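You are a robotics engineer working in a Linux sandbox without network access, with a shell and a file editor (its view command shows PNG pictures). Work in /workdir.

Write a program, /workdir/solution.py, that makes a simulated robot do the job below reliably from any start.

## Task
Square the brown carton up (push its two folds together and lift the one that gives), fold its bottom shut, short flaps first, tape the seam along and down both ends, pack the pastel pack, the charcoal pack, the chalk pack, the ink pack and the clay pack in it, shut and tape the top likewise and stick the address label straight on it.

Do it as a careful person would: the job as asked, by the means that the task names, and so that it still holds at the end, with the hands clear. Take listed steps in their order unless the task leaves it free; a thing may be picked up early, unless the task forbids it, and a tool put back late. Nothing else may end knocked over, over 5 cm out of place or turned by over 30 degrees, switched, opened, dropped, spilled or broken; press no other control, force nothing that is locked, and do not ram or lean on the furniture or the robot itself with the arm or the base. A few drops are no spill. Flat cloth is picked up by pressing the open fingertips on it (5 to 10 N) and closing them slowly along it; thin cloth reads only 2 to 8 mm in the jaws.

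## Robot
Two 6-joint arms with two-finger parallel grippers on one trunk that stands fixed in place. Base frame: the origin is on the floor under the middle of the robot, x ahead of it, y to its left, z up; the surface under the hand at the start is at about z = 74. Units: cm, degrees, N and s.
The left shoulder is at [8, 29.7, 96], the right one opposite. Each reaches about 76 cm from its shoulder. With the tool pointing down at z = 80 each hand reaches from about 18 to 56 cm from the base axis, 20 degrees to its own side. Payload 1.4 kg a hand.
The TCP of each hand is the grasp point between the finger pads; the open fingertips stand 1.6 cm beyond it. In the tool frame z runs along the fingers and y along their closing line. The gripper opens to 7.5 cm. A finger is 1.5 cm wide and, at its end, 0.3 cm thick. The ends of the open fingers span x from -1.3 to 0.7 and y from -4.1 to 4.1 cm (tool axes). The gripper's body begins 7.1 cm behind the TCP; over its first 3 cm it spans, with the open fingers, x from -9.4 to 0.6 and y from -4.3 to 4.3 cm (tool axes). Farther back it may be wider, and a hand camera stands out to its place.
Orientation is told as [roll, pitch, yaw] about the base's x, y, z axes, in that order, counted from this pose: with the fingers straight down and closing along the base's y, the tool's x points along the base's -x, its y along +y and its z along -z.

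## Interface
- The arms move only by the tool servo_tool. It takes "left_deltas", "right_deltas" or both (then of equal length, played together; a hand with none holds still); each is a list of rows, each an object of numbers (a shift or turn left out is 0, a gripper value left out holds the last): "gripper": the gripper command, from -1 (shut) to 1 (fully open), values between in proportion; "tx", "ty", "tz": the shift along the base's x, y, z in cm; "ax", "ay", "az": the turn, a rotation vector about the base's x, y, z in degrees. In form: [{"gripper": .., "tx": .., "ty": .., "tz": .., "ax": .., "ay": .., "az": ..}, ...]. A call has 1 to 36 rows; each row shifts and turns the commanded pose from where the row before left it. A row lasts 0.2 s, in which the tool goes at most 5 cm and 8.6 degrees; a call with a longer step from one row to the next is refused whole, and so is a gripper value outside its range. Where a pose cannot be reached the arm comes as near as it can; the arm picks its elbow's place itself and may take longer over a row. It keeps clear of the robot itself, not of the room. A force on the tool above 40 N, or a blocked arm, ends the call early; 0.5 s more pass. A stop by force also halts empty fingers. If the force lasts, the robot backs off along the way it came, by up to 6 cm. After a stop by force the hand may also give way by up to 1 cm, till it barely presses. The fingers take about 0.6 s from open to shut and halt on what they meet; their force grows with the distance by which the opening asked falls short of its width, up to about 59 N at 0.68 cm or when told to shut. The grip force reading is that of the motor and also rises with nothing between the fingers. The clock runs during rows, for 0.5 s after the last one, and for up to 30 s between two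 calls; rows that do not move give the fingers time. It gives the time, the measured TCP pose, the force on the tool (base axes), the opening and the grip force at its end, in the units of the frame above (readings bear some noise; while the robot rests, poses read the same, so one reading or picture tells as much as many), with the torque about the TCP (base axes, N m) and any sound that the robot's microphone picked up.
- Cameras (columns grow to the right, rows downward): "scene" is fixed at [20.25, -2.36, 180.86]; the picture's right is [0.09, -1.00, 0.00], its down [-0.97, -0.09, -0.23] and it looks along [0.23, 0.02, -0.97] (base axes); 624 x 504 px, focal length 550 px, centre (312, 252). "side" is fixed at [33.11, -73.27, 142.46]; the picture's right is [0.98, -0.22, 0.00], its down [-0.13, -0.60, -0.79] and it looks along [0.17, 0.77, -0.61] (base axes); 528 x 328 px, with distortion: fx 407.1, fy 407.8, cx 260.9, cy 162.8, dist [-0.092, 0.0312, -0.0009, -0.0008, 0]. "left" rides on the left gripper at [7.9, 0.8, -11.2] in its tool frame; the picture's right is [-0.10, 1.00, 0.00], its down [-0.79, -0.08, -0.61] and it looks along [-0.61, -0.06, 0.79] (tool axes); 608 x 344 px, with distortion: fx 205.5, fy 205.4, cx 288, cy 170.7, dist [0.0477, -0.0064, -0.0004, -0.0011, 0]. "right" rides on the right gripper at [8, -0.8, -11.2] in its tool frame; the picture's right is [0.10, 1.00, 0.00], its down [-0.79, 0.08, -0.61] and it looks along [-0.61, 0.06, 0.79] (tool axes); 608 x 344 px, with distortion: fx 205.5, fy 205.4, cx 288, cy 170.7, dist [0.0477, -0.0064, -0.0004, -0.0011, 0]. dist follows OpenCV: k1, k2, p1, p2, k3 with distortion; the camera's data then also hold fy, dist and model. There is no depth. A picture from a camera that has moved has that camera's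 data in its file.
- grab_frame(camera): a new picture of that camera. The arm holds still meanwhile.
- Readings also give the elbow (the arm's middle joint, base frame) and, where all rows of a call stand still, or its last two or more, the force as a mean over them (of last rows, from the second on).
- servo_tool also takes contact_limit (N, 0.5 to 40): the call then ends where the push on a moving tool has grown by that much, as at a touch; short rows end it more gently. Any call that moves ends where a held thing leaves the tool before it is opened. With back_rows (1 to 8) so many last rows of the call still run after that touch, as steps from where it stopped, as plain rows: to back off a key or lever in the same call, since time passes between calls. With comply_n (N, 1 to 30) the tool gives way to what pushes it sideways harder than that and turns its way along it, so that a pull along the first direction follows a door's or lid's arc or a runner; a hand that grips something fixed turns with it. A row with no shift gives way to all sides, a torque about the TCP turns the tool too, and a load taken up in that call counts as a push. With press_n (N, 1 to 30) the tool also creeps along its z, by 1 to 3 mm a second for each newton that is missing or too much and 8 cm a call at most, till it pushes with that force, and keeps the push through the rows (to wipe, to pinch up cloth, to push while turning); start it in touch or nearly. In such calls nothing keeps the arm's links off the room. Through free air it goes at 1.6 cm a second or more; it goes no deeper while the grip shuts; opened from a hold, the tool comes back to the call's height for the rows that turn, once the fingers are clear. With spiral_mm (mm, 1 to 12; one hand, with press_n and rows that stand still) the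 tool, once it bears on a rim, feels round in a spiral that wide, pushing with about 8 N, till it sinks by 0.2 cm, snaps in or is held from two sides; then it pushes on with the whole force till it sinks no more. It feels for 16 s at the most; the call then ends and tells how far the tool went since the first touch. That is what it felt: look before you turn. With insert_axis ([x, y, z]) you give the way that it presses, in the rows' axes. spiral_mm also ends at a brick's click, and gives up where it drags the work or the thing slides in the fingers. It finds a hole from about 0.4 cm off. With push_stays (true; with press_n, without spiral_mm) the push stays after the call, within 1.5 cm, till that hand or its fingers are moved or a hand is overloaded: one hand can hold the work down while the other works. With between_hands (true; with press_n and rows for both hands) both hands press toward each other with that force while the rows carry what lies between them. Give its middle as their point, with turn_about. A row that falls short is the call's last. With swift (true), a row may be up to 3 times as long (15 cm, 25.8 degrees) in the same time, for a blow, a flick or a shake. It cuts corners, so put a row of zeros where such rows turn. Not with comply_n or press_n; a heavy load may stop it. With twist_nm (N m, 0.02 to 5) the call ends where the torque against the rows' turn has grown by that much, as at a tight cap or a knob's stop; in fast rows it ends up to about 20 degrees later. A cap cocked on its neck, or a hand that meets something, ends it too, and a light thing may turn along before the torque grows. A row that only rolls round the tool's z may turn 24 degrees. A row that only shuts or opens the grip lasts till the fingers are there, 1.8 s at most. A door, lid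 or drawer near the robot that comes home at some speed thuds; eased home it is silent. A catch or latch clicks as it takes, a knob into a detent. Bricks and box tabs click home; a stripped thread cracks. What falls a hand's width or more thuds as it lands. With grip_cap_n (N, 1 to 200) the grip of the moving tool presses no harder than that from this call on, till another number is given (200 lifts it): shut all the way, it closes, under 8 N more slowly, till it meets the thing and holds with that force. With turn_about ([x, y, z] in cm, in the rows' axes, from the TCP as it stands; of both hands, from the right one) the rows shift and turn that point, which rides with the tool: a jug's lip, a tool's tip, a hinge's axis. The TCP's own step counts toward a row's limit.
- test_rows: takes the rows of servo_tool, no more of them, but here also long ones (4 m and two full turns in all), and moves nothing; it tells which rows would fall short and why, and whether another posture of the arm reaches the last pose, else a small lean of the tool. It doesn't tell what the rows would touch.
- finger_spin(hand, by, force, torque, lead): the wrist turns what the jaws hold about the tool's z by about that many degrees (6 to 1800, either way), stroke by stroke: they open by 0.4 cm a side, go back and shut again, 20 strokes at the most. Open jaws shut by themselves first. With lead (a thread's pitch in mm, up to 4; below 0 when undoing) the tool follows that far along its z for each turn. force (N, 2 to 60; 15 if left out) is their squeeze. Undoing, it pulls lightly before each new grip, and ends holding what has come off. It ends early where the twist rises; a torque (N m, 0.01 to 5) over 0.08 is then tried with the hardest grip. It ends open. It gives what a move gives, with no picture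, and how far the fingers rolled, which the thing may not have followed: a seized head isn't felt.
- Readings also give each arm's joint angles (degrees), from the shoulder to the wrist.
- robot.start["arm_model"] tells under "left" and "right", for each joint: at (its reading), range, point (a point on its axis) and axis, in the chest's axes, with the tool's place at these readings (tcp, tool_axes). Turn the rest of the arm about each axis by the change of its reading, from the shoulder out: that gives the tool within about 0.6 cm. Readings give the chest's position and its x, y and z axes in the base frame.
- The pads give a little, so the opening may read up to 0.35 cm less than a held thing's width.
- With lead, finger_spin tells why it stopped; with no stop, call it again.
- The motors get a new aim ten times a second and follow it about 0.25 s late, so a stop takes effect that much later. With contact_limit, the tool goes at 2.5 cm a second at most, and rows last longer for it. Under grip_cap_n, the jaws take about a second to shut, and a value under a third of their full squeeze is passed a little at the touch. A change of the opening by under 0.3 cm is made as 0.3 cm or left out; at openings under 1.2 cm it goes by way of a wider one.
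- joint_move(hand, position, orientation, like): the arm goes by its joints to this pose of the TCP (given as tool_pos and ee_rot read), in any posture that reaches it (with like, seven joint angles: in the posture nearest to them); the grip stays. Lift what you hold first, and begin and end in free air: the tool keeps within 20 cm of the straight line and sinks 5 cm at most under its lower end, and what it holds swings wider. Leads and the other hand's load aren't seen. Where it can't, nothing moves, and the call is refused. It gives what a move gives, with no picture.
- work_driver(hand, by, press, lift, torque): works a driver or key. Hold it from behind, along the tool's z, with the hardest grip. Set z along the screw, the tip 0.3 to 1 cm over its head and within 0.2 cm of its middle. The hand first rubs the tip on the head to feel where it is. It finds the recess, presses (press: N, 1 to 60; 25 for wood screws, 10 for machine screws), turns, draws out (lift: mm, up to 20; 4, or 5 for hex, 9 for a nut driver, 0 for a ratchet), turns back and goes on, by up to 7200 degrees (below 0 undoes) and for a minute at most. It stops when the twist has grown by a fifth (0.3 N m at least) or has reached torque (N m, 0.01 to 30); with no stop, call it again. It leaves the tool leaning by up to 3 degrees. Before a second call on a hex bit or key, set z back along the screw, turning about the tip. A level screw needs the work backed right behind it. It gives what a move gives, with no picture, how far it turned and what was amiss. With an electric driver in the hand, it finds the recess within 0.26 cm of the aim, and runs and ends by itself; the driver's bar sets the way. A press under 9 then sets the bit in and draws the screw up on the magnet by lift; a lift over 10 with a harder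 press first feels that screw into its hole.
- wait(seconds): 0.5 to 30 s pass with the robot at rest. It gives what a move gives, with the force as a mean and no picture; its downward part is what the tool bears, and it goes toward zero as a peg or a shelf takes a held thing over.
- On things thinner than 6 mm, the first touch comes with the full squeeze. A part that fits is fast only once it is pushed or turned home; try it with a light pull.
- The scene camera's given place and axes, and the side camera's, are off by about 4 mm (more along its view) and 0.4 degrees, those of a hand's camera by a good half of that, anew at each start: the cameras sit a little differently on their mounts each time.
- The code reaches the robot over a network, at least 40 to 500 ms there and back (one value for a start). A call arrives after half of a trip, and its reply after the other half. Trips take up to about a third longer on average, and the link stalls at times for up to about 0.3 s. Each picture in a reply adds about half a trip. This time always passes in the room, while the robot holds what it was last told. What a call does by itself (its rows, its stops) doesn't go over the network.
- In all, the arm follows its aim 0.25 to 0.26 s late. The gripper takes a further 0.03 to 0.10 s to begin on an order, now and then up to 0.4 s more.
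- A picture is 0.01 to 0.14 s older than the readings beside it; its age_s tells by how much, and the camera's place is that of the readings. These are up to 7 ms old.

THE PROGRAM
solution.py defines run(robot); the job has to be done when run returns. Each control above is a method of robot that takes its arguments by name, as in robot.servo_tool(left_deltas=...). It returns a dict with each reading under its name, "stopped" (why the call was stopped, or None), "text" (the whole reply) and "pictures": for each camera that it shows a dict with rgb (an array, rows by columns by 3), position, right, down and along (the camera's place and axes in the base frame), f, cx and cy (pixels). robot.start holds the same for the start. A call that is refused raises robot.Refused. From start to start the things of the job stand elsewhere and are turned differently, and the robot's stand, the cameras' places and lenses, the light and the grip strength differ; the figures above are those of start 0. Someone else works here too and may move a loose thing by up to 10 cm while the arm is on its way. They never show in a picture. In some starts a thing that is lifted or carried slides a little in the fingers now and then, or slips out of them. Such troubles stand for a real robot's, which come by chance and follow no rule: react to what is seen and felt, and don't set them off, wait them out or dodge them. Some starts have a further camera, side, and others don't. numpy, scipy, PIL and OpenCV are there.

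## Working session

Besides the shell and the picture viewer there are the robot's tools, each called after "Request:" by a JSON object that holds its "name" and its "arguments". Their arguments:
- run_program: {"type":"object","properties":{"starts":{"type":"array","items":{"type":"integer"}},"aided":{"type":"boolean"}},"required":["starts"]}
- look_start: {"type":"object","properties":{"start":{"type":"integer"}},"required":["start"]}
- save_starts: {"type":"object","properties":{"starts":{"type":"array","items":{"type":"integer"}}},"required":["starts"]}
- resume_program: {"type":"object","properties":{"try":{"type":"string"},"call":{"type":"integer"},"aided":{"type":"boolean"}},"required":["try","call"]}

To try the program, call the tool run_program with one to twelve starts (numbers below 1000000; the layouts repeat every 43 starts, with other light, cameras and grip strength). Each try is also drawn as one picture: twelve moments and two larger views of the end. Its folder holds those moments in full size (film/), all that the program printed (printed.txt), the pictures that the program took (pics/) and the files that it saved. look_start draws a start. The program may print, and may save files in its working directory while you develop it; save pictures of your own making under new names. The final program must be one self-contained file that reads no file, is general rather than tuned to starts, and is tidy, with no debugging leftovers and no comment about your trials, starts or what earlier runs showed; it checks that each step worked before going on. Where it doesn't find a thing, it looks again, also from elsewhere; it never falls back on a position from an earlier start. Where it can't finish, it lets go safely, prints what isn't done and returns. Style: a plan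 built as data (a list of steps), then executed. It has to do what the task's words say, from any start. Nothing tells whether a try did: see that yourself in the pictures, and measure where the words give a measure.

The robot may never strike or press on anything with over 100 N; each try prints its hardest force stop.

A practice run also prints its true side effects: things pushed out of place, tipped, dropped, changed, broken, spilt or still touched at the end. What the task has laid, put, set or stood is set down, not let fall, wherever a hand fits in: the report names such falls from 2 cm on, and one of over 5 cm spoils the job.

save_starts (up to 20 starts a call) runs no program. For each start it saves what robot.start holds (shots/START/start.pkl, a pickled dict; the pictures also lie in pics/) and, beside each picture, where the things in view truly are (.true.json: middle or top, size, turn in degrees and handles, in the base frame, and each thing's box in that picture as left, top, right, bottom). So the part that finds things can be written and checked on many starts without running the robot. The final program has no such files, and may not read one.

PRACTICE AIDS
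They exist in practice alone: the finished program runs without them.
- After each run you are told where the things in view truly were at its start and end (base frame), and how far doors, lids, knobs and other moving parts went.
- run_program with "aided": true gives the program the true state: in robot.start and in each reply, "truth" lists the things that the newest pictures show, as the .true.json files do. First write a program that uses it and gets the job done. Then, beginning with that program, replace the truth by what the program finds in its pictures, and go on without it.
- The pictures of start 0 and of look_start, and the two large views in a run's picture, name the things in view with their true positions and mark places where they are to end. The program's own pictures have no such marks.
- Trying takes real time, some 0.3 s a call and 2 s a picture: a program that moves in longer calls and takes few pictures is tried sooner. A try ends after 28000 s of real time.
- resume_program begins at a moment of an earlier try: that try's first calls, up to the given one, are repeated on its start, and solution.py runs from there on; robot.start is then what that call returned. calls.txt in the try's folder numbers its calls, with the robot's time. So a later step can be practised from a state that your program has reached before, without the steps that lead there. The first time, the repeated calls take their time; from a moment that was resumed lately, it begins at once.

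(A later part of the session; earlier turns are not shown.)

```bash
cd /workdir; cat parts/p6*
```

```text
# ---------------------------------------------------------------- the flaps

FACE = vec(0.4, 0, 1.6)


def other(hand):
    return "right" if hand == "left" else "left"


def short_grip(job, depth):
    """The left hand's pose on the upright short flap at its end."""
    along, across = axes(job.places["carton"])
    rotation = frame(sin(28) * across - cos(28) * Z, -across)
    point = at_height(job.places["carton"], job.crease + 3) + HALF_LONG * along + 0.5 * across
    return backed(placing(TIP, point, rotation), (4.5 - depth) / cos(28))


def long_grip(job, depth):
    """The right hand's pose on the upright near long flap."""
    along, across = axes(job.places["carton"])
    lean = 44 - 1.3 * depth
    point = at_height(job.places["carton"], job.crease + 7.85 - depth) + (0.6 * depth - 9.7) * along - HALF_SHORT * across
    return placing(TIP, point, frame(sin(lean) * along - cos(lean) * Z, -along))


def hold_flap(job, hand, grip):
    """Holds the carton still by an upright flap."""
    if hand in job.anchors:
        return
    if not job.anchors:
        job.find("carton")
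    for _ in range(3):
        job.travel(hand, grip(job, -2), width=5, hold=1)
        if job.anchors or not job.moved("carton"):
            break
    job.line(hand, shifted(grip(job, 4.5), job.aim[hand][0] - job.pose(hand)[0]), speed=2, hold=1)
    job.settle(hand, grip(job, 4.5)[0], 0.3, 1)
    job.grip(hand, 0, grip_cap_n=200)
    dbg(job, "hold", hand, job.width(hand), "truth")
    if not 0.1 < job.width(hand) < 1:
        raise Failed("the fingers missed the flap")
    job.anchors.add(hand)


def leave_flap(job, hand, grip):
    if hand in job.anchors:
        job.grip(hand, 5)
        job.line(hand, grip(job, -2))
        job.anchors.remove(hand)


def along_crease(job, hand):
    """Tool axes with the fingers leant in from a hand's end of the carton, parallel to its long walls."""
    end = SIDE[hand] * axes(job.places["carton"])[0]
    return turn(end, -5 * (hand == "left")) @ frame(-sin(53) * end - cos(53) * Z, end)


class Bender:
    """Pushes a flap over with shut fingertips. It feels where they are, and adapts its push so that they do not slide."""

    # How far to bend, the first force, the angle by which the flap may run ahead, the fingertips' last distance from the
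    # crease, and how far the wall gives way unfelt for each newton.
    WAYS = {"left": (153, 6, 6, 5.8, 0), "right": (153, 6, 6, 5.8, 0), "far": (87, 8.3, 3, 5.3, 0.15), "near": (87, 8.3, 3, 5.3, 0.06)}

    def __init__(self, job, name):
        self.job, self.name, self.short, self.hand = job, name, name in SIDE, {"far": "left", "near": "right"}.get(name, name)
        self.until, self.force, self.lead, self.last_radius, self.give = self.WAYS[name]
        self.give = self.give if job.crease == BOTTOM_UP else min(self.give, 0.05)
        self.along, self.across = axes(job.places["carton"])
        self.end = SIDE[self.hand] * self.along
        self.out, self.edge = (self.end, self.across) if self.short else (SIDE[self.hand] * self.across, self.end)
        self.hinge = at_height(job.places["carton"], job.crease)
        self.hinge += HALF_LONG * self.out if self.short else HALF_SHORT * self.out + 0.8 * self.end + 0.35 * Z
        self.angle, self.farther, self.aside, self.drift = job.flaps[name], 0, 0, 0 * Z

    def flap(self, angle):
        return cos(angle) * Z - sin(angle) * self.out

    def crease(self, angle, force):
        return self.hinge + self.drift - self.give * force * cos(angle) * self.out

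    def radius(self, angle):
        return np.interp(angle, (25, 70), (5.8 if self.short else 5.6, self.last_radius))

    def contact(self, angle):
        """The tool's axes, and the spot of it that touches."""
        if not self.short:
            return along_crease(self.job, self.hand), FACE
        lean, spin = np.interp(angle, (0, 60, 80, 100, 130, 160), (28, 34, 38, 40, 28, 12)), np.interp(angle, (15, 60), (0, 90))
        rotation = turn(self.along, -10) @ frame(-sin(lean) * self.end - cos(lean) * Z, sin(spin) * self.end - cos(spin) * self.across)
        return rotation, vec(0.4 * sin(spin), 0, 1.6)

    def aim(self, angle, force=0, off=0, held_as=None):
        rotation, spot = self.contact(angle if held_as is None else held_as)
        point = self.crease(angle, force) + self.aside * self.edge
        point += (self.radius(angle) + self.farther) * self.flap(angle) - (0.3 + off) * self.flap(angle + 90)
        return bearing(self.hand, spot, point, rotation, force * self.flap(angle + 90))

    def feel(self, goal, force):
        """The flap's angle, and how far the fingertips are from the crease and from their place along it."""
        arm = self.job.spot(self.hand, self.contact(goal)[1]) + 0.3 * self.flap(goal + 90) - self.crease(goal, force)
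        return goal + wrap(np.degrees(np.arctan2(-arm @ self.out, arm[2])) - goal), np.hypot(arm @ self.out, arm[2]), arm @ self.edge

    def bend(self, backing, drift):
        """Bends the flap step by step, and tells whether it got there.

        The other hand takes the push: backing gives its aim for a level force, and drift how far the carton has given way.
        """
        job, hand, force, before = self.job, self.hand, self.force, self.aim(self.angle, off=2.7)
        job.travel(hand, before, width=0, hold=1)
        job.settle(hand, before[0], 0.3, 1)
        lag = (job.aim[hand][0] - before[0]) * self.short
        self.farther, self.aside = lag @ self.flap(self.angle), lag @ self.edge
        steps = [(self.angle, 0), (self.angle + 15, 0.6 * force), (self.angle + 23, force)]
        for _ in range(24):
            job.follow({hand: [self.aim(*step) for step in steps], other(hand): [backing(push * cos(angle)) for angle, push in steps]},
                       speed=1.2, spin=5)
            self.drift, goal = drift(), steps[-1][0]
            self.angle, reach, off = self.feel(goal, force)
            dbg(job, self.name, round(goal), round(self.angle), reach, off, force, self.farther, self.drift @ self.out, *["truth"] * (not self.short))
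            if not 2.8 < reach < 7.7 or not self.short and self.angle > goal + 20 and reach > 6.3:
                break
            job.flaps[self.name] = max(job.flaps[self.name], 0.62 * self.angle - 3)
            if self.angle > self.until:
                return True
            force = np.clip(force + 0.12 * (goal + self.lead - self.angle), 3, 13)
            self.farther = np.clip(self.farther + 0.45 * (self.radius(self.angle) - reach), -1.2, 1.4 if self.short else 0.8)
            self.aside = np.clip(self.aside - 0.5 * off, -1.5, 1.5) * self.short
            steps = [(min(self.angle + 10, self.until + 7), force)]
        return False

    def bend_against_pinch(self):
        job, anchor = self.job, other(self.hand)
        rest, origin = job.aim[anchor], job.pose(anchor)[0]
        bent = self.bend(lambda push: pushing(anchor, rest, 0 * Z, 0.6 * push * self.out), lambda: (job.pose(anchor)[0] - origin) * (1, 1, 0))
        job.line(anchor, rest)
        return bent

    def finish(self, bent):
        """Holds the bent flap till its crease has set, and lets it spring back."""
        job = self.job
        if not bent:
            here = job.pose(self.hand)
            job.line(self.hand, here, shifted(here, 4 * Z), shifted(here, self.out + 9 * Z), speed=2)
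            raise Failed(f"the fingers slid off the {self.name} flap")
        job.wait(3 if self.short else 5)
        dbg(job, "bent", vec(*self.feel(self.angle, 0)), "truth")
        self.farther = self.aside = 0
        steps = [(at, off) for at, off in ((130, 0), (100, 0), (75, 1), (55, 2.5)) if at < self.angle] + [(30, 5)]
        job.line(self.hand, *[self.aim(at, off=off, held_as=self.angle) for at, off in steps], speed=2)
        job.note("carton", job.places["carton"])


def fold(job, name):
    """Folds a flap while the other hand holds an upright one. A short flap is bent far in, and springs back to level."""
    hand = "right" if name == "right" else "left"
    hold_flap(job, other(hand), long_grip if hand == "left" else short_grip)
    leave_flap(job, hand, short_grip)
    bender = Bender(job, name)
    bender.finish(bender.bend_against_pinch())


def behind_wall(job, force=0, off=0, up=0):
    """The aim with which the left hand's shut fingers back the far wall at its crease."""
    along, across = axes(job.places["carton"])
    point = at_height(job.places["carton"], job.crease - 2 + up) + 0.8 * along + (HALF_SHORT + 1.4 + off) * across
    return bearing("left", FACE, point, along_crease(job, "left"), -force * (across + 0.25 * Z))


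def fold_last(job):
    """Folds the near long flap while the left hand backs the far wall."""
    if not job.anchors:
        job.find("carton")
    for _ in range(3):
        job.travel("left", behind_wall(job, 0, 2.5, 4), width=0, hold=1)
        if not job.moved("carton"):
            break
    job.line("left", behind_wall(job, 0, 2.5), hold=1, speed=1.5)
    job.settle("left", behind_wall(job, 0, 2.5)[0], 0.3, 1)
    job.line("left", behind_wall(job), behind_wall(job, 1.5), speed=1, hold=1)
    leave_flap(job, "right", long_grip)
    bender, origin = Bender(job, "near"), job.spot("left", FACE)
    bent = bender.bend(lambda push: behind_wall(job, 0.75 * push), lambda: (job.spot("left", FACE) - origin) @ bender.out * bender.out)
    job.line("left", behind_wall(job), behind_wall(job, 0, 3), behind_wall(job, 0, 3, 6))
    bender.finish(bent)


# ---------------------------------------------------------------- moving the carton between two fingertips

PIVOT_Z = 82.6


class Clamp:
    """Holds the carton with shut fingertips on the middles of its end walls, or of its sides.

    Fingers that lean by 42 degrees or less get a hold on the card; flatter ones reach farther, but slide.
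    """

    def __init__(self, job, z, lean, roll, force, swing=10, sideways=False):
        self.job, self.z, self.lean, self.roll, self.force, self.swing, self.sideways = job, z, lean, roll, force, swing, sideways

    def axis(self, place, limit=(0, 180)):
        return axes((0, 0, np.clip(place[2] - 90 * self.sideways, *limit)))[0]

    def pose(self, hand, place, off=0, up=0):
        side, half = SIDE[hand], HALF_SHORT if self.sideways else HALF_LONG
        facing = self.axis(place, vec(69, 111) + 11 * side)
        rotation = turn(facing, -self.swing) @ leaning(heading(-side * facing), self.lean, -self.roll * side)
        return placing(TIP, at_height(place, self.z + up) + (half + 0.5 + off) * side * self.axis(place), rotation)

    def reaches(self, *places):
        rooms = [self.job.room(hand, [self.pose(hand, place, off) for place in places for off in (0, 2.5)], 0, ("carton", *PACKS)) for hand in SIDE]
        return all(joints > 0 and gap > -0.5 for joints, gap in rooms)

    def carry(self, places, up=0, share=1, speed=1, spin=4, hold=1):
        self.job.follow({hand: [pushing(hand, self.pose(hand, place, 0, up), TIP, 0.45 * Z * (up > 1) - share * self.force * side * self.axis(place))
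                                for place in places] for hand, side in SIDE.items()}, speed, spin, hold=hold)

    def take(self):
        job = self.job
        for _ in range(3):
            for hand in SIDE:
                job.travel(hand, self.pose(hand, job.places["carton"], 2.5), width=0, hold=1)
            if not job.moved("carton"):
                break
        place = job.places["carton"][:3]
        for hand in SIDE:
            job.settle(hand, self.pose(hand, place, 2.5)[0], 0.25, 1)
        for share in (0, 1):
            self.carry([place], share=share, hold=share)
        return place

    def leave(self, place):
        self.job.follow({hand: [self.pose(hand, place, off, up) for off, up in ((0, 0), (2.5, 0), (3, 3))] for hand in SIDE}, speed=1.5)
        self.job.note("carton", place)


def choose_clamp(job, place, goal):
    """A hold that brings the carton to a goal, or else as far towards it as can be, and that place."""
    z, lean, force = job.crease - 2.5, np.interp(job.work[0], (41, 43.5), (50, 56)), 5.5 if job.crease == BOTTOM_UP else 8
    for share in (1, 0.6, 0.3):
        to = place + share * (goal - place)
        for swing in (10, 25, 40, -10):
            for fits, clamp in ((max(place[2], to[2]) < 120, Clamp(job, z, 42, 70, force, swing)),
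                                (min(place[2], to[2]) > 120, Clamp(job, z, 42, 70, force, swing, True)), (True, Clamp(job, z, lean, 10, force, swing))):
                if fits and clamp.reaches(place, to):
                    return clamp, to
    raise Failed("the carton is out of reach")


def astray(place, goal):
    """How far a place is from a goal, in shares of what does no harm."""
    return max(norm((place - goal)[:2]) / 2.5, abs(place[2] - goal[2]) / 5)


def steer(job, yaw, slack=1):
    """Slides and turns the carton to the work place, unless it is near enough. The fingers lead it by as much as it trails."""
    goal = vec(*job.work, yaw)
    for passes in range(5):
        place = job.find("carton")[:3]
        if astray(place, goal) < slack + 0.2 * passes:
            return
        clamp, to = choose_clamp(job, place, goal)
        aim, ahead = clamp.take(), to
        for _ in range(4):
            clamp.carry(np.linspace(aim, ahead, int(astray(aim, ahead) / 3) + 2)[1:], speed=1.2, hold=2)
            job.note("carton", ahead)
            job.seek(job.view(), "carton")
            before, place, aim = place, job.places["carton"][:3], ahead
            ahead = to + np.clip(aim + 0.8 * (to - place) - to, (-2.5, -2.5, -16), (2.5, 2.5, 16))
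            dbg(job, "steer", clamp.lean, clamp.sideways, clamp.swing, to, aim, place)
            if not 0.5 < astray(place, to) < astray(before, to) - 0.1 or clamp.lean > 45 or not clamp.reaches(ahead):
                break
        clamp.leave((aim + place) / 2)
    raise Failed("the carton would not follow the fingers")


def turn_over(job):
    """Lifts the carton by its ends, below its middle, so that its shut end swings down."""
    steer(job, 90, 1.8)
    x, clamp = max(min(job.work[0], 40), job.front + 9), Clamp(job, PIVOT_Z, 42, 70, 7, 20)
    goal = vec(x - 1, max(job.work[1], 1.5 * (x - 40)), 90)
    clamp.carry(np.linspace(clamp.take(), goal, 4)[1:], hold=0)
    for clamp.swing, hold in ((20, 1), (-20, 3), (0, 1)):
        clamp.carry([goal], 7.4, spin=5, hold=hold)
    dbg(job, "hung", "truth")
    clamp.carry([goal], -0.3, speed=0.8)
    job.crease, job.flaps = UPRIGHT, dict.fromkeys(FLAPS, 0)
    clamp.leave(goal)
    job.find("carton")
```

```bash
cd /workdir; cat parts/p7*; cat parts/p8*
```

```text
# ---------------------------------------------------------------- the tape gun; a grasp is the hand's pose in the gun's axes

PLAIN = (vec(1.5, 0, -0.8), DOWN)
REVERSED = (vec(5, 0, -0.8), turn(Y, -25) @ np.diag([1.0, -1.0, -1.0]))
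GUN_BALLS = np.array([(*ROLL, 5.5), (23.3, -3, 1.3, 1.8), (23.3, -3, -1.3, 1.8), (19.5, 0, 0, 2.7)] + [(x, 0, 0, 1.5) for x in (-5, -2, 1, 4)])


def gun_grip(place, grasp, up=0):
    return compose((at_height(place, GUN_Z + up), turn(Z, place[2])), grasp)


def in_hand(grasp, points):
    return (points - grasp[0]) @ grasp[1]


def carrying(pose, grasp, weight=4.5, force=0 * Z):
    """The aim that makes up for the gun's weight and pushes its roller with a force."""
    loads = ((GUN_WEIGHT_AT, weight * Z), (ROLLER, force))
    q = sum(inverse("right", *pushing("right", pose, in_hand(grasp, spot), load))[0] for spot, load in loads) - inverse("right", *pose)[0]
    return forward("right", np.clip(q, JOINT_LOW + 1, JOINT_HIGH - 1))[:2]


def take_gun(job, grasp):
    job.find("gun")
    for _ in range(3):
        known = job.places["gun"]
        job.travel("right", gun_grip(known, grasp, 6), width=6, hold=2)
        if not job.seek(job.view("right"), "gun"):
            job.seek(job.view(), "gun")
        if norm((job.places["gun"] - known)[:2]) < 2.5:
            break
    over, pose = (gun_grip(job.places["gun"], grasp, up) for up in (4, 0))
    if margin("right", over, pose) < 0:
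        over, pose = (gun_grip((*job.places["gun"][:2], known[2]), grasp, up) for up in (4, 0))
    job.line("right", over, hold=1)
    job.settle("right", over[0], 0.3, 1)
    job.shift("right", -4 * Z, speed=1.5, hold=1)
    job.settle("right", pose[0], 0.25)
    job.grip("right", 0, grip_cap_n=200)
    dbg(job, "gun taken", job.width("right"), "truth")
    if not 1.7 < job.width("right") < 2.7:
        raise Failed("the fingers missed the gun's handle")
    job.forget("gun")
    job.grasp = grasp
    job.hold("right", "gun", np.c_[in_hand(grasp, GUN_BALLS[:, :3]), GUN_BALLS[:, 3]])
    job.line("right", *[carrying(shifted(pose, up * Z), grasp) for up in (2.5, 7)], speed=1.5)
    dbg(job, "lifted", "gun")


def put_gun(job, place):
    job.travel("right", carrying(gun_grip(place, job.grasp, 7), job.grasp))
    job.line("right", carrying(gun_grip(place, job.grasp, 2.5), job.grasp), speed=1.5)
    job.line("right", gun_grip(place, job.grasp, 0.2), speed=0.6, hold=1)
    job.grip("right", 6)
    job.hold("right", None)
    job.note("gun", place)
    job.line("right", gun_grip(place, job.grasp, 7))


def choose_gun_place(job):
    """A place beside the work where the gun lies turned so far that the hand can take it either way round."""
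    def cost(place):
        centres = on(place, GUN_BALLS[:, :3], GUN_Z)
        gap = min((block_distance(job.solids[name], centres) - GUN_BALLS[:, 3]).min() for name in ("cloth", "feeder"))
        gap = min(gap, (norm(centres[:, :2] - job.work) - GUN_BALLS[:, 3]).min() - 16, centres[0, 0] - job.front - 4, place[0] - job.front,
                  *[(block_distance(solid, centres) - GUN_BALLS[:, 3]).min() - 2.5 for solid in (job.solids["carton"], lying)])
        return 0.1 * norm((place - job.places["gun home"]) * (1, 1, 0.3)) + 3 * max(0, 3 - gap)

    def strain(place):
        rooms = [job.room("right", [gun_grip(place, grasp, up) for up in (0, 8)], 6, ("table", "gun")) for grasp in (PLAIN, REVERSED)]
        return sum(0.5 * max(0, 14 - joints) + 3 * max(0, 1.5 - gap) for joints, gap in rooms)

    best, least, lying = None, np.inf, block(lying_spot(job) - 6 * Y, (12.5, 12, 16))
    places = [vec(x, y, yaw) for x in range(20, 54, 2) for y in range(-52, -24, 2) for yaw in range(25, 95, 7)]
    for value, place in sorted(((cost(place), place) for place in places), key=lambda item: item[0]):
        if value < least and value + strain(place) < least:
            best, least = place, value + strain(place)
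    dbg(job, "gun place", best, least, cost(best))
    return best


def turn_gun(job):
    """Lays the gun so that the hand can take it the way that taping needs."""
    job.places["gun rest"] = choose_gun_place(job)
    take_gun(job, PLAIN)
    put_gun(job, job.places["gun rest"])


def return_gun(job):
    home = job.places["gun home"]
    take_gun(job, PLAIN)
    put_gun(job, home)
    job.park("right")
    error = job.find("gun") - home
    if norm(error[:2]) > 3 or abs(wrap(error[2])) > 15:
        raise Failed("the gun is not back at its place")


def seam_pose(job, up, s=7.8):
    along = axes(job.places["carton"])[0]
    return placing(FACE, at_height(job.places["carton"], job.crease + LID + up) + s * along, frame(-sin(40) * along - cos(40) * Z, along))


def hold_seam(job):
    """Presses both long flaps flat with the open fingers of the left hand."""
    for _ in range(3):
        job.travel("left", seam_pose(job, 8), width=OPEN, hold=1)
        if not job.moved("carton"):
            break
    job.line("left", seam_pose(job, 4.5), hold=1)
    job.settle("left", seam_pose(job, 4.5)[0])
    correction = 0 * Z
    for up, force, width in ((3, 5, OPEN), (2, 9, OPEN), (1, 13, OPEN), (0.3, 17, OPEN), (0, 17, 6.2), (0, 17, 5)):
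        job.line("left", pushing("left", shifted(seam_pose(job, up), correction), FACE, -force * Z), width=width, speed=1)
        error = job.pose("left")[0] - seam_pose(job, up)[0]
        correction -= 0.6 * error * (1, 1, 0)
        dbg(job, "seam", error @ np.array([*axes(job.places["carton"]), Z]).T, "truth")
        if norm(error[:2]) > 2.5 or error[2] < -2:
            raise Failed("the fingers slid off the long flaps")
    brown, count = job.view().share([footprint(job.places["carton"], (6, 9), job.crease + LID)], "brown")
    dbg(job, "lid", 100 * brown, count)
    if error[2] > 1.5 or min(job.flaps.values()) < 90 and count > 100 and brown < 0.94:
        raise Failed("a long flap stayed open")


class Roller:
    """Guides the gun's roller in the plane of the seam: s along it from the carton's middle, up from the lid.

    The gun swivels between the fingers, so the scene camera tells how far it sways out of that plane.
    """

    def __init__(self, job):
        self.job, self.aside, self.sways = job, 0, []
        self.origin = at_height(job.places["carton"], job.crease + LID)
        self.along, self.across = axes(job.places["carton"])

    def aim(self, s, up, tilt, ahead=0, lift=0):
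        point = self.origin + s * self.along + up * Z + self.aside * self.across
        gun = placing(ROLLER, point, frame(-self.across, -cos(tilt) * self.along - sin(tilt) * Z))
        return carrying(compose(gun, REVERSED), REVERSED, 2.5, ahead * self.along + lift * Z)

    def go(self, *steps, speed=0.8):
        """Goes through steps of (s, up, the gun's tilt, force ahead, force up), and tells where the roller is."""
        self.job.line("right", *[self.aim(*step) for step in steps], speed=speed, spin=4)
        at = self.job.spot("right", in_hand(REVERSED, ROLLER)) - self.origin
        sway = find_sway(View(self.job.picture("scene")), compose(self.job.pose("right"), undo(REVERSED)))
        self.sways += [] if sway is None else [sway]
        dbg(self.job, "roller", vec(*steps[-1]), vec(at @ self.along, at[2], at @ self.across - (sway or 0)), self.aside, sway, "roller")
        self.aside = np.clip(np.median(self.sways[-3:] or 0) + 0.6 * (self.aside - at @ self.across), -4, 4)
        return at @ self.along, at[2]


def tape_up_first_end(job, roller):
    job.travel("right", roller.aim(-17.5, -2.5, 70), hold=2)
    low = -9.2 - roller.go((-17, -2.5, 70))[1]
    job.sounds = ""
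    for tries_left in (2, 1, 0):
        roller.go((-16.5, -2.5, 70), (-16, low, 70))
        wall, up = roller.go((-12.6, low, 70, 3), (-12.6, low, 70, 7))
        for height in np.arange(up + 2, 5, 1.2):
            s, up = roller.go((wall, height, 70, 6 if up < -2.5 else 3.5, 3))
            if s > wall + 1 or tries_left and up > -2 and "rip" not in job.sounds:
                break
        if s > wall + 1:
            break
    roller.go((wall + 2.2, 1.2, 68, 0, -1), (wall + 2.2, 1.2, 68, 0, -5))
    for s in np.linspace(wall + 2.2, -4.5, 4)[1:]:
        if roller.go((s, 1.2, 66, 0.5, -5))[0] < s - 3:
            raise Failed("the roller did not get over the first edge")


def anchor_pose(job, up, aside=2.5):
    return placing(TIP, on(job.places["carton"], (-3, -aside, 0.4 + up), job.crease + LID), leaning(268, 62, -60))


def tape_down_second_end(job, roller):
    job.line("left", seam_pose(job, 0.3), seam_pose(job, 3, 10), seam_pose(job, 4, 15), speed=1.5)
    job.shift("left", vec(3, 14, 0))
    for s in (-1, 2.5, 6):
        roller.go((s, 1.2, 60 - 2 * s, 0.5, -5))
    job.travel("left", anchor_pose(job, 3), width=0, hold=1)
    job.settle("left", anchor_pose(job, 3)[0], 0.3, 1)
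    job.line("left", anchor_pose(job, 0), pushing("left", anchor_pose(job, 0), TIP, -18 * Z), speed=0.9)
    edge, level = roller.go((7, 1.2, 38, 0, -5))
    for goal in np.arange(7.8, 17, 0.8):
        s, up = roller.go((goal, 1.2, 38, 0, -5))
        if up < level - 1:
            break
        edge = s
    for up in (-0.7, 0, 0.7):
        if roller.go((edge + 1.6, level + up, 38))[1] > level - 2.8:
            break
    for up, force in ((-2.1, 4), (-2.1, 9), (-3.5, 10), (-5.2, 10), (-6.8, 10)):
        if roller.go((edge + 0.9, level + up, 38, -force))[1] > level - 0.8:
            raise Failed("the roller slipped back over the edge")
    roller.go((edge + 0.9, -5.5, 55, -7))
    roller.go((edge + 2.5, -5, 57))
    dbg(job, "cut", "truth")
    job.line("left", anchor_pose(job, 0), anchor_pose(job, 3, 6), speed=2)
    dbg(job, "anchor off", "truth")
    job.travel("left", ASIDE)
    dbg(job, "aside", "truth")
    roller.go((edge + 3, 4, 50), (edge - 3, 8, 45), speed=2)
    dbg(job, "gun off", "truth")


def tape(job):
    take_gun(job, REVERSED)
    job.find("carton")
    hold_seam(job)
    flaps, job.flaps = job.flaps, dict.fromkeys(FLAPS, 90)
    job.note("carton", job.places["carton"])
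    job.moved("carton")
    roller = Roller(job)
    try:
        tape_up_first_end(job, roller)
    except Failed:
        job.flaps = flaps
        raise
    tape_down_second_end(job, roller)
    put_gun(job, job.places["gun rest"])
    job.find("carton")


def contrast(view, centre, along, across):
    """How much more orange or glossy a spot is than the card on both sides of it; nothing is known of a hidden spot."""
    tones = []
    for aside in (0, -5, 5):
        seen = view.outline([centre + aside * across + np.array([(0.6 * a * along + b * across) for a in (-1, 1) for b in (-1, 1)])]) > 0
        seen &= view.colours != HIDDEN
        tones.append(np.log(np.median(view.rgb[seen], 0) + 4) if seen.sum() > 5 else np.full(3, np.nan))
    red, green, blue = tones[0] - (tones[1] + tones[2]) / 2
    return np.maximum(red - blue, (red + green + blue) / 3)


def check_tape(job):
    """Looks along the seam, and with the hands' cameras down both ends."""
    place, clamp = job.find("carton"), Clamp(job, job.crease + 2, 56, 0, 0)
    (along, across), top, found = axes(place), at_height(place, job.crease + LID), {}
    for hand, side in SIDE.items():
        job.travel(hand, clamp.pose(hand, place, 4), width=0, hold=1)
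        view = job.view(hand)
        found[f"{hand} end"] = [contrast(view, top + side * HALF_LONG * along - down * Z, Z, across) for down in (1.5, 2.6, 3.7)]
        dbg(job, hand, vec(*[100 * contrast(view, top + side * HALF_LONG * along - down * Z, Z, across) for down in range(1, 10)]).round())
    view = job.view()
    found["seam"] = [contrast(view, top + s * along, along, across) for s in range(-9, 10, 2)]
    dbg(job, "tape", 100 * vec(*found["seam"]))
    for name, contrasts in found.items():
        if np.any(np.array(contrasts) < 0.17):
            raise Failed(f"the tape does not cover the {name}", back=3)


# ---------------------------------------------------------------- the packs

PAD = vec(-0.3, 0, 0.9)
# Two stacks in the middle, clear of the short flaps' swing: how far across, the height of what is beneath, and the turn.
BERTHS = {"pastel": (3.7, 74.8, 0), "charcoal": (-3.7, 74.8, 0), "chalk": (-3.7, 77, 0), "ink": (3.7, 77.2, 0), "clay": (-3, 79.8, 90)}


def pack_pose(top, yaw, pitch=0, roll=0):
    return placing(PAD, top - Z, turn(Z, yaw) @ turn(X, roll) @ turn(Y, -pitch) @ DOWN)


def pack_opening(name):
    return min(PACKS[name][1][1] + 2.6, OPEN)


def pack_grasp(job, name, place):
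    """The most upright (yaw, pitch, roll) with which the left hand can take a pack, if there is one."""
    top = at_height(place, TABLE + PACKS[name][1][2])
    grasps = [(place[2] + flip, pitch, roll) for pitch in (0, 5, -5, 10, -10, 15, -15) for roll in (0, 5, -5, 10, -10) for flip in (0, 180)]
    for grasp in sorted(grasps, key=lambda g: abs(g[1]) + 2 * abs(g[2])):
        pose = pack_pose(top, *grasp)
        joints, gap = job.room("left", [pose, backed(pose, 5)], pack_opening(name), (name, "table"))
        if joints > 4 and gap > 0.4:
            return grasp
    return None


def drag_ways(job, name, near):
    """Shifts that bring a pack out of the way, and into easy reach if it has to come near; the best first."""
    place, size, ways = job.places[name], PACKS[name][1], []
    for x in np.arange(job.front + 7, 70, 2):
        for y in range(12, 44, 2):
            way, reach = vec(x - place[0], y - place[1], 0), norm(vec(x, y) - arm_base("left")[:2])
            if 24 < reach < (51 if near else 64) and norm(way) > 2 and norm(footprint(place + way, size)[:, :2] - job.work).min() > 16:
                swept = [footprint(place + f * way, size) for f in np.linspace(0.2, 1, 7)]
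                on_way, at_end = job.gap(np.vstack(swept), name), job.gap(swept[-1], name)
                if at_end > 0.5:
                    ways.append((norm(way) + 0.7 * max(0, reach - 47) + 8 * max(0, 3 - at_end) + 12 * max(0, 1 - on_way), *way))
    return [vec(*way[1:]) for way in sorted(ways)[:80]]


def plan_drag(job, name, near):
    """The pose with the shut fingertips on a pack's top, and the way to draw it.

    Best are steep fingers, which do not slide, on the rear of the top, where they do not tip it.
    """
    place, size = job.places[name], PACKS[name][1]
    outward, ways = heading(at_height(place, 0) - arm_base("left")), drag_ways(job, name, near)
    for leans, rear, gap in (((10, 20, 30, 39), 1, 1.5), ((30, 36, 41), 0.4, 1), ((20, 30, 36, 41), 0, 0.3), ((60, 66), 1, 0.3)):
        rotations = np.array([leaning(outward + aside, lean, roll) for lean in leans for aside in (0, 25, -25, 60) for roll in (0, 60, -60, 105, -105)])
        for way in ways:
            rim = ((size[:2] / 2 - 0.9) / (abs(unit(way) @ turn(Z, place[2])[:, :2]) + 1e-6)).min()
            heel = at_height(place, TABLE + size[2]) - rear * rim * unit(way)
            points = heel + np.array([2.5 * Z, *np.linspace(0 * Z, way, 6)])[:, None] - rotations @ TIP
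            q, margins = inverse("left", points, np.broadcast_to(rotations, (*points.shape, 3)))
            free = (margins.min(0) > 1.5) & (job.clearance("left", q, 0, (name, "table", *PACKS) if gap < 1 else (name, "table"), other=False).min(0) > gap)
            if free.any() and (not near or pack_grasp(job, name, place + way)):
                return placing(TIP, heel, rotations[free.argmax()]), way
    raise Failed(f"the {name} pack cannot be drawn near")


def drag(job, name, near=True):
    place, (start, way) = job.places[name], plan_drag(job, name, near)
    job.travel("left", shifted(start, 2.5 * Z), width=0, hold=1)
    if job.seek_near(name) > 1.5:
        return
    start = shifted(start, (job.places[name] - place) * (1, 1, 0))
    job.line("left", shifted(job.aim["left"], start[0] + 1.5 * Z - job.pose("left")[0]), speed=1, hold=1)
    job.settle("left", start[0] + 1.5 * Z, 0.25, 1)
    lag = (job.aim["left"][0] - job.pose("left")[0]) * (1, 1, 0)
    job.line("left", shifted(start, lag), pushing("left", shifted(start, lag), TIP, -5 * Z), speed=0.6, hold=1)
    dbg(job, "drag", name, place, way, np.degrees(np.arccos(-start[1][2, 2])), turn_between(DOWN, start[1]))
    level = job.spot("left", TIP)[2]
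    for share in np.linspace(0, 1, int(norm(way) / 4) + 2)[1:]:
        job.line("left", pushing("left", shifted(start, share * way), TIP, 2.5 * unit(way) - 5 * Z), speed=1.2)
        if abs(job.spot("left", TIP)[2] - level) > 0.8:
            break
    job.line("left", job.pose("left"), shifted(job.pose("left"), 4 * Z), speed=1.5, hold=1)
    dbg(job, "dragged", name, job.spot("left", TIP), "slide")
    job.note(name, place + way)
    job.seek_near(name)


def clear_work_place(job):
    """Draws aside the packs that lie where the carton is to stand, or behind that."""
    for name in PACKS:
        for _ in range(3):
            if job.places[name][1] < job.work[1] + 9.5 or norm(footprint(job.places[name], PACKS[name][1])[:, :2] - job.work).min() < 12.5:
                drag(job, name, near=False)


def seize(job, name):
    """Takes a pack from the table, having looked at it from close by."""
    size, pose = PACKS[name][1], None
    for _ in range(8):
        grasp = pack_grasp(job, name, job.places[name])
        if grasp is None:
            pose = drag(job, name)
            continue
        looked, pose = pose, pack_pose(at_height(job.places[name], TABLE + size[2]), *grasp)
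        if looked and norm(looked[0] - pose[0]) < 1.5 and norm(turn_between(looked[1], pose[1])) < 20:
            break
        job.travel("left", backed(pose, 4.5), width=pack_opening(name), hold=2)
        job.seek_near(name)
    else:
        raise Failed(f"the {name} pack cannot be reached")
    over = backed(pose, 2.8)
    job.line("left", shifted(over, job.aim["left"][0] - job.pose("left")[0]), speed=1.5, hold=1)
    job.settle("left", over[0], 0.2)
    job.shift("left", pose[0] - over[0], speed=0.6, hold=1)
    job.settle("left", pose[0], 0.35, 1)
    job.grip("left", 0, grip_cap_n=12)
    if abs(job.width("left") - size[1]) > 0.5:
        raise Failed(f"the fingers missed the {name} pack")
    place = find_pack(job.view("left"), name, around(job.places[name], 6))
    point, rotation = job.pose("left")
    offset = 0 if place is None else (at_height(place, point[2]) - point - rotation @ PAD) @ unit(rotation[:, 0] * (1, 1, 0))
    dbg(job, "seized", name, grasp, job.width("left"), offset, "pack")
    job.forget(name)
    job.hold("left", name, np.array([(x * size[0], 0, size[2] / 2, 2.8) for x in (-0.25, 0.25)]))
    job.pack_taken_at = pose
    job.line("left", backed(job.aim["left"], 5), speed=2)
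    return np.clip(offset, -1, 1)


def put_pack_back(job):
    name, pose = job.held["left"], job.pack_taken_at
    job.travel("left", backed(pose, 6), hold=1)
    job.line("left", backed(pose, 2), backed(pose, -0.1), speed=0.7, hold=1)
    job.grip("left", pack_opening(name))
    job.hold("left", None)
    job.note(name, job.places[name])
    job.line("left", backed(pose, 6))


def reachable(pose):
    """The pose, tipped away from the left shoulder as far as the arm needs to reach it."""
    axis = np.cross(pose[0] - arm_base("left"), Z)
    tipped = [placing(PAD, pose[0] + pose[1] @ PAD, turn(axis, angle) @ pose[1]) for angle in range(0, 40, 2)]
    return next((option for option in tipped if margin("left", option) > 3), tipped[-1])


def stow(job, name, offset):
    """Lowers the pack in the hand to its berth. The hand's body goes in first, then its camera."""
    size, (aside, floor, twist) = PACKS[name][1], BERTHS[name]
    top, roll = floor + size[2], 0 if twist else 10 * np.sign(aside)

    def pose(s, b, z, rolled=0):
        place = job.places["carton"]
        along, across = axes(place)
        return reachable(pack_pose(at_height(place, z) + s * along + b * across, place[2] + twist - 180, 0, rolled))

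    entry, s = ((0, aside), 0) if twist else ((1.5, 0.3 * aside), np.clip(-offset, -0.8, 0.4))
    for _ in range(3):
        job.travel("left", pose(*entry, 94.5 + size[2]), hold=1)
        if not job.moved("carton"):
            break
    job.line("left", pose(*entry, 91), pose(*entry, 86.5), speed=2, hold=1)
    job.settle("left", pose(*entry, 86.5)[0], 0.3, 1)
    lag = (job.aim["left"][0] - job.pose("left")[0]) * (1, 1, 0)
    way = [] if twist else [pose(*entry, 84.2), pose(-0.8, entry[1], 83.6), pose(s, aside, max(82, top + 1.3), roll)]
    way.append(pose(s, aside, top + 1.2, roll))
    job.line("left", *[shifted(step, lag) for step in way], speed=1.2, spin=5, hold=1)
    job.settle("left", way[-1][0], 0.3, 1)
    job.shift("left", -1.5 * Z, speed=0.7, hold=1)
    high = job.pose("left")[0][2] - way[-1][0][2] + 1.2
    dbg(job, "stowed", name, high, job.force("left"), "pack")
    if high < 1.8:
        job.grip("left", size[1] + 0.9)
        job.hold("left", None)
    out = backed((job.pose("left")[0], way[-1][1]), 3.2)
    job.line("left", out, *([] if twist else [pose(-0.3, entry[1], max(84, top + 3.5))]), pose(*entry, 87), pose(*entry, 97), speed=2)
    if high >= 1.8:
        raise Failed("the hand did not get down into the carton")


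def pack(job, name):
    job.find(name)
    job.find("carton")
    stow(job, name, seize(job, name))
    job.travel("left", ASIDE)
    carton = job.find("carton")
    place = find_pack(job.view(), name, around(carton, 9), BERTHS[name][1])
    dbg(job, "berth", name, None if place is None else (at_height(place, 0) - at_height(carton, 0)) @ np.array(axes(carton)).T, "pack")
    job.places[name] = place
```

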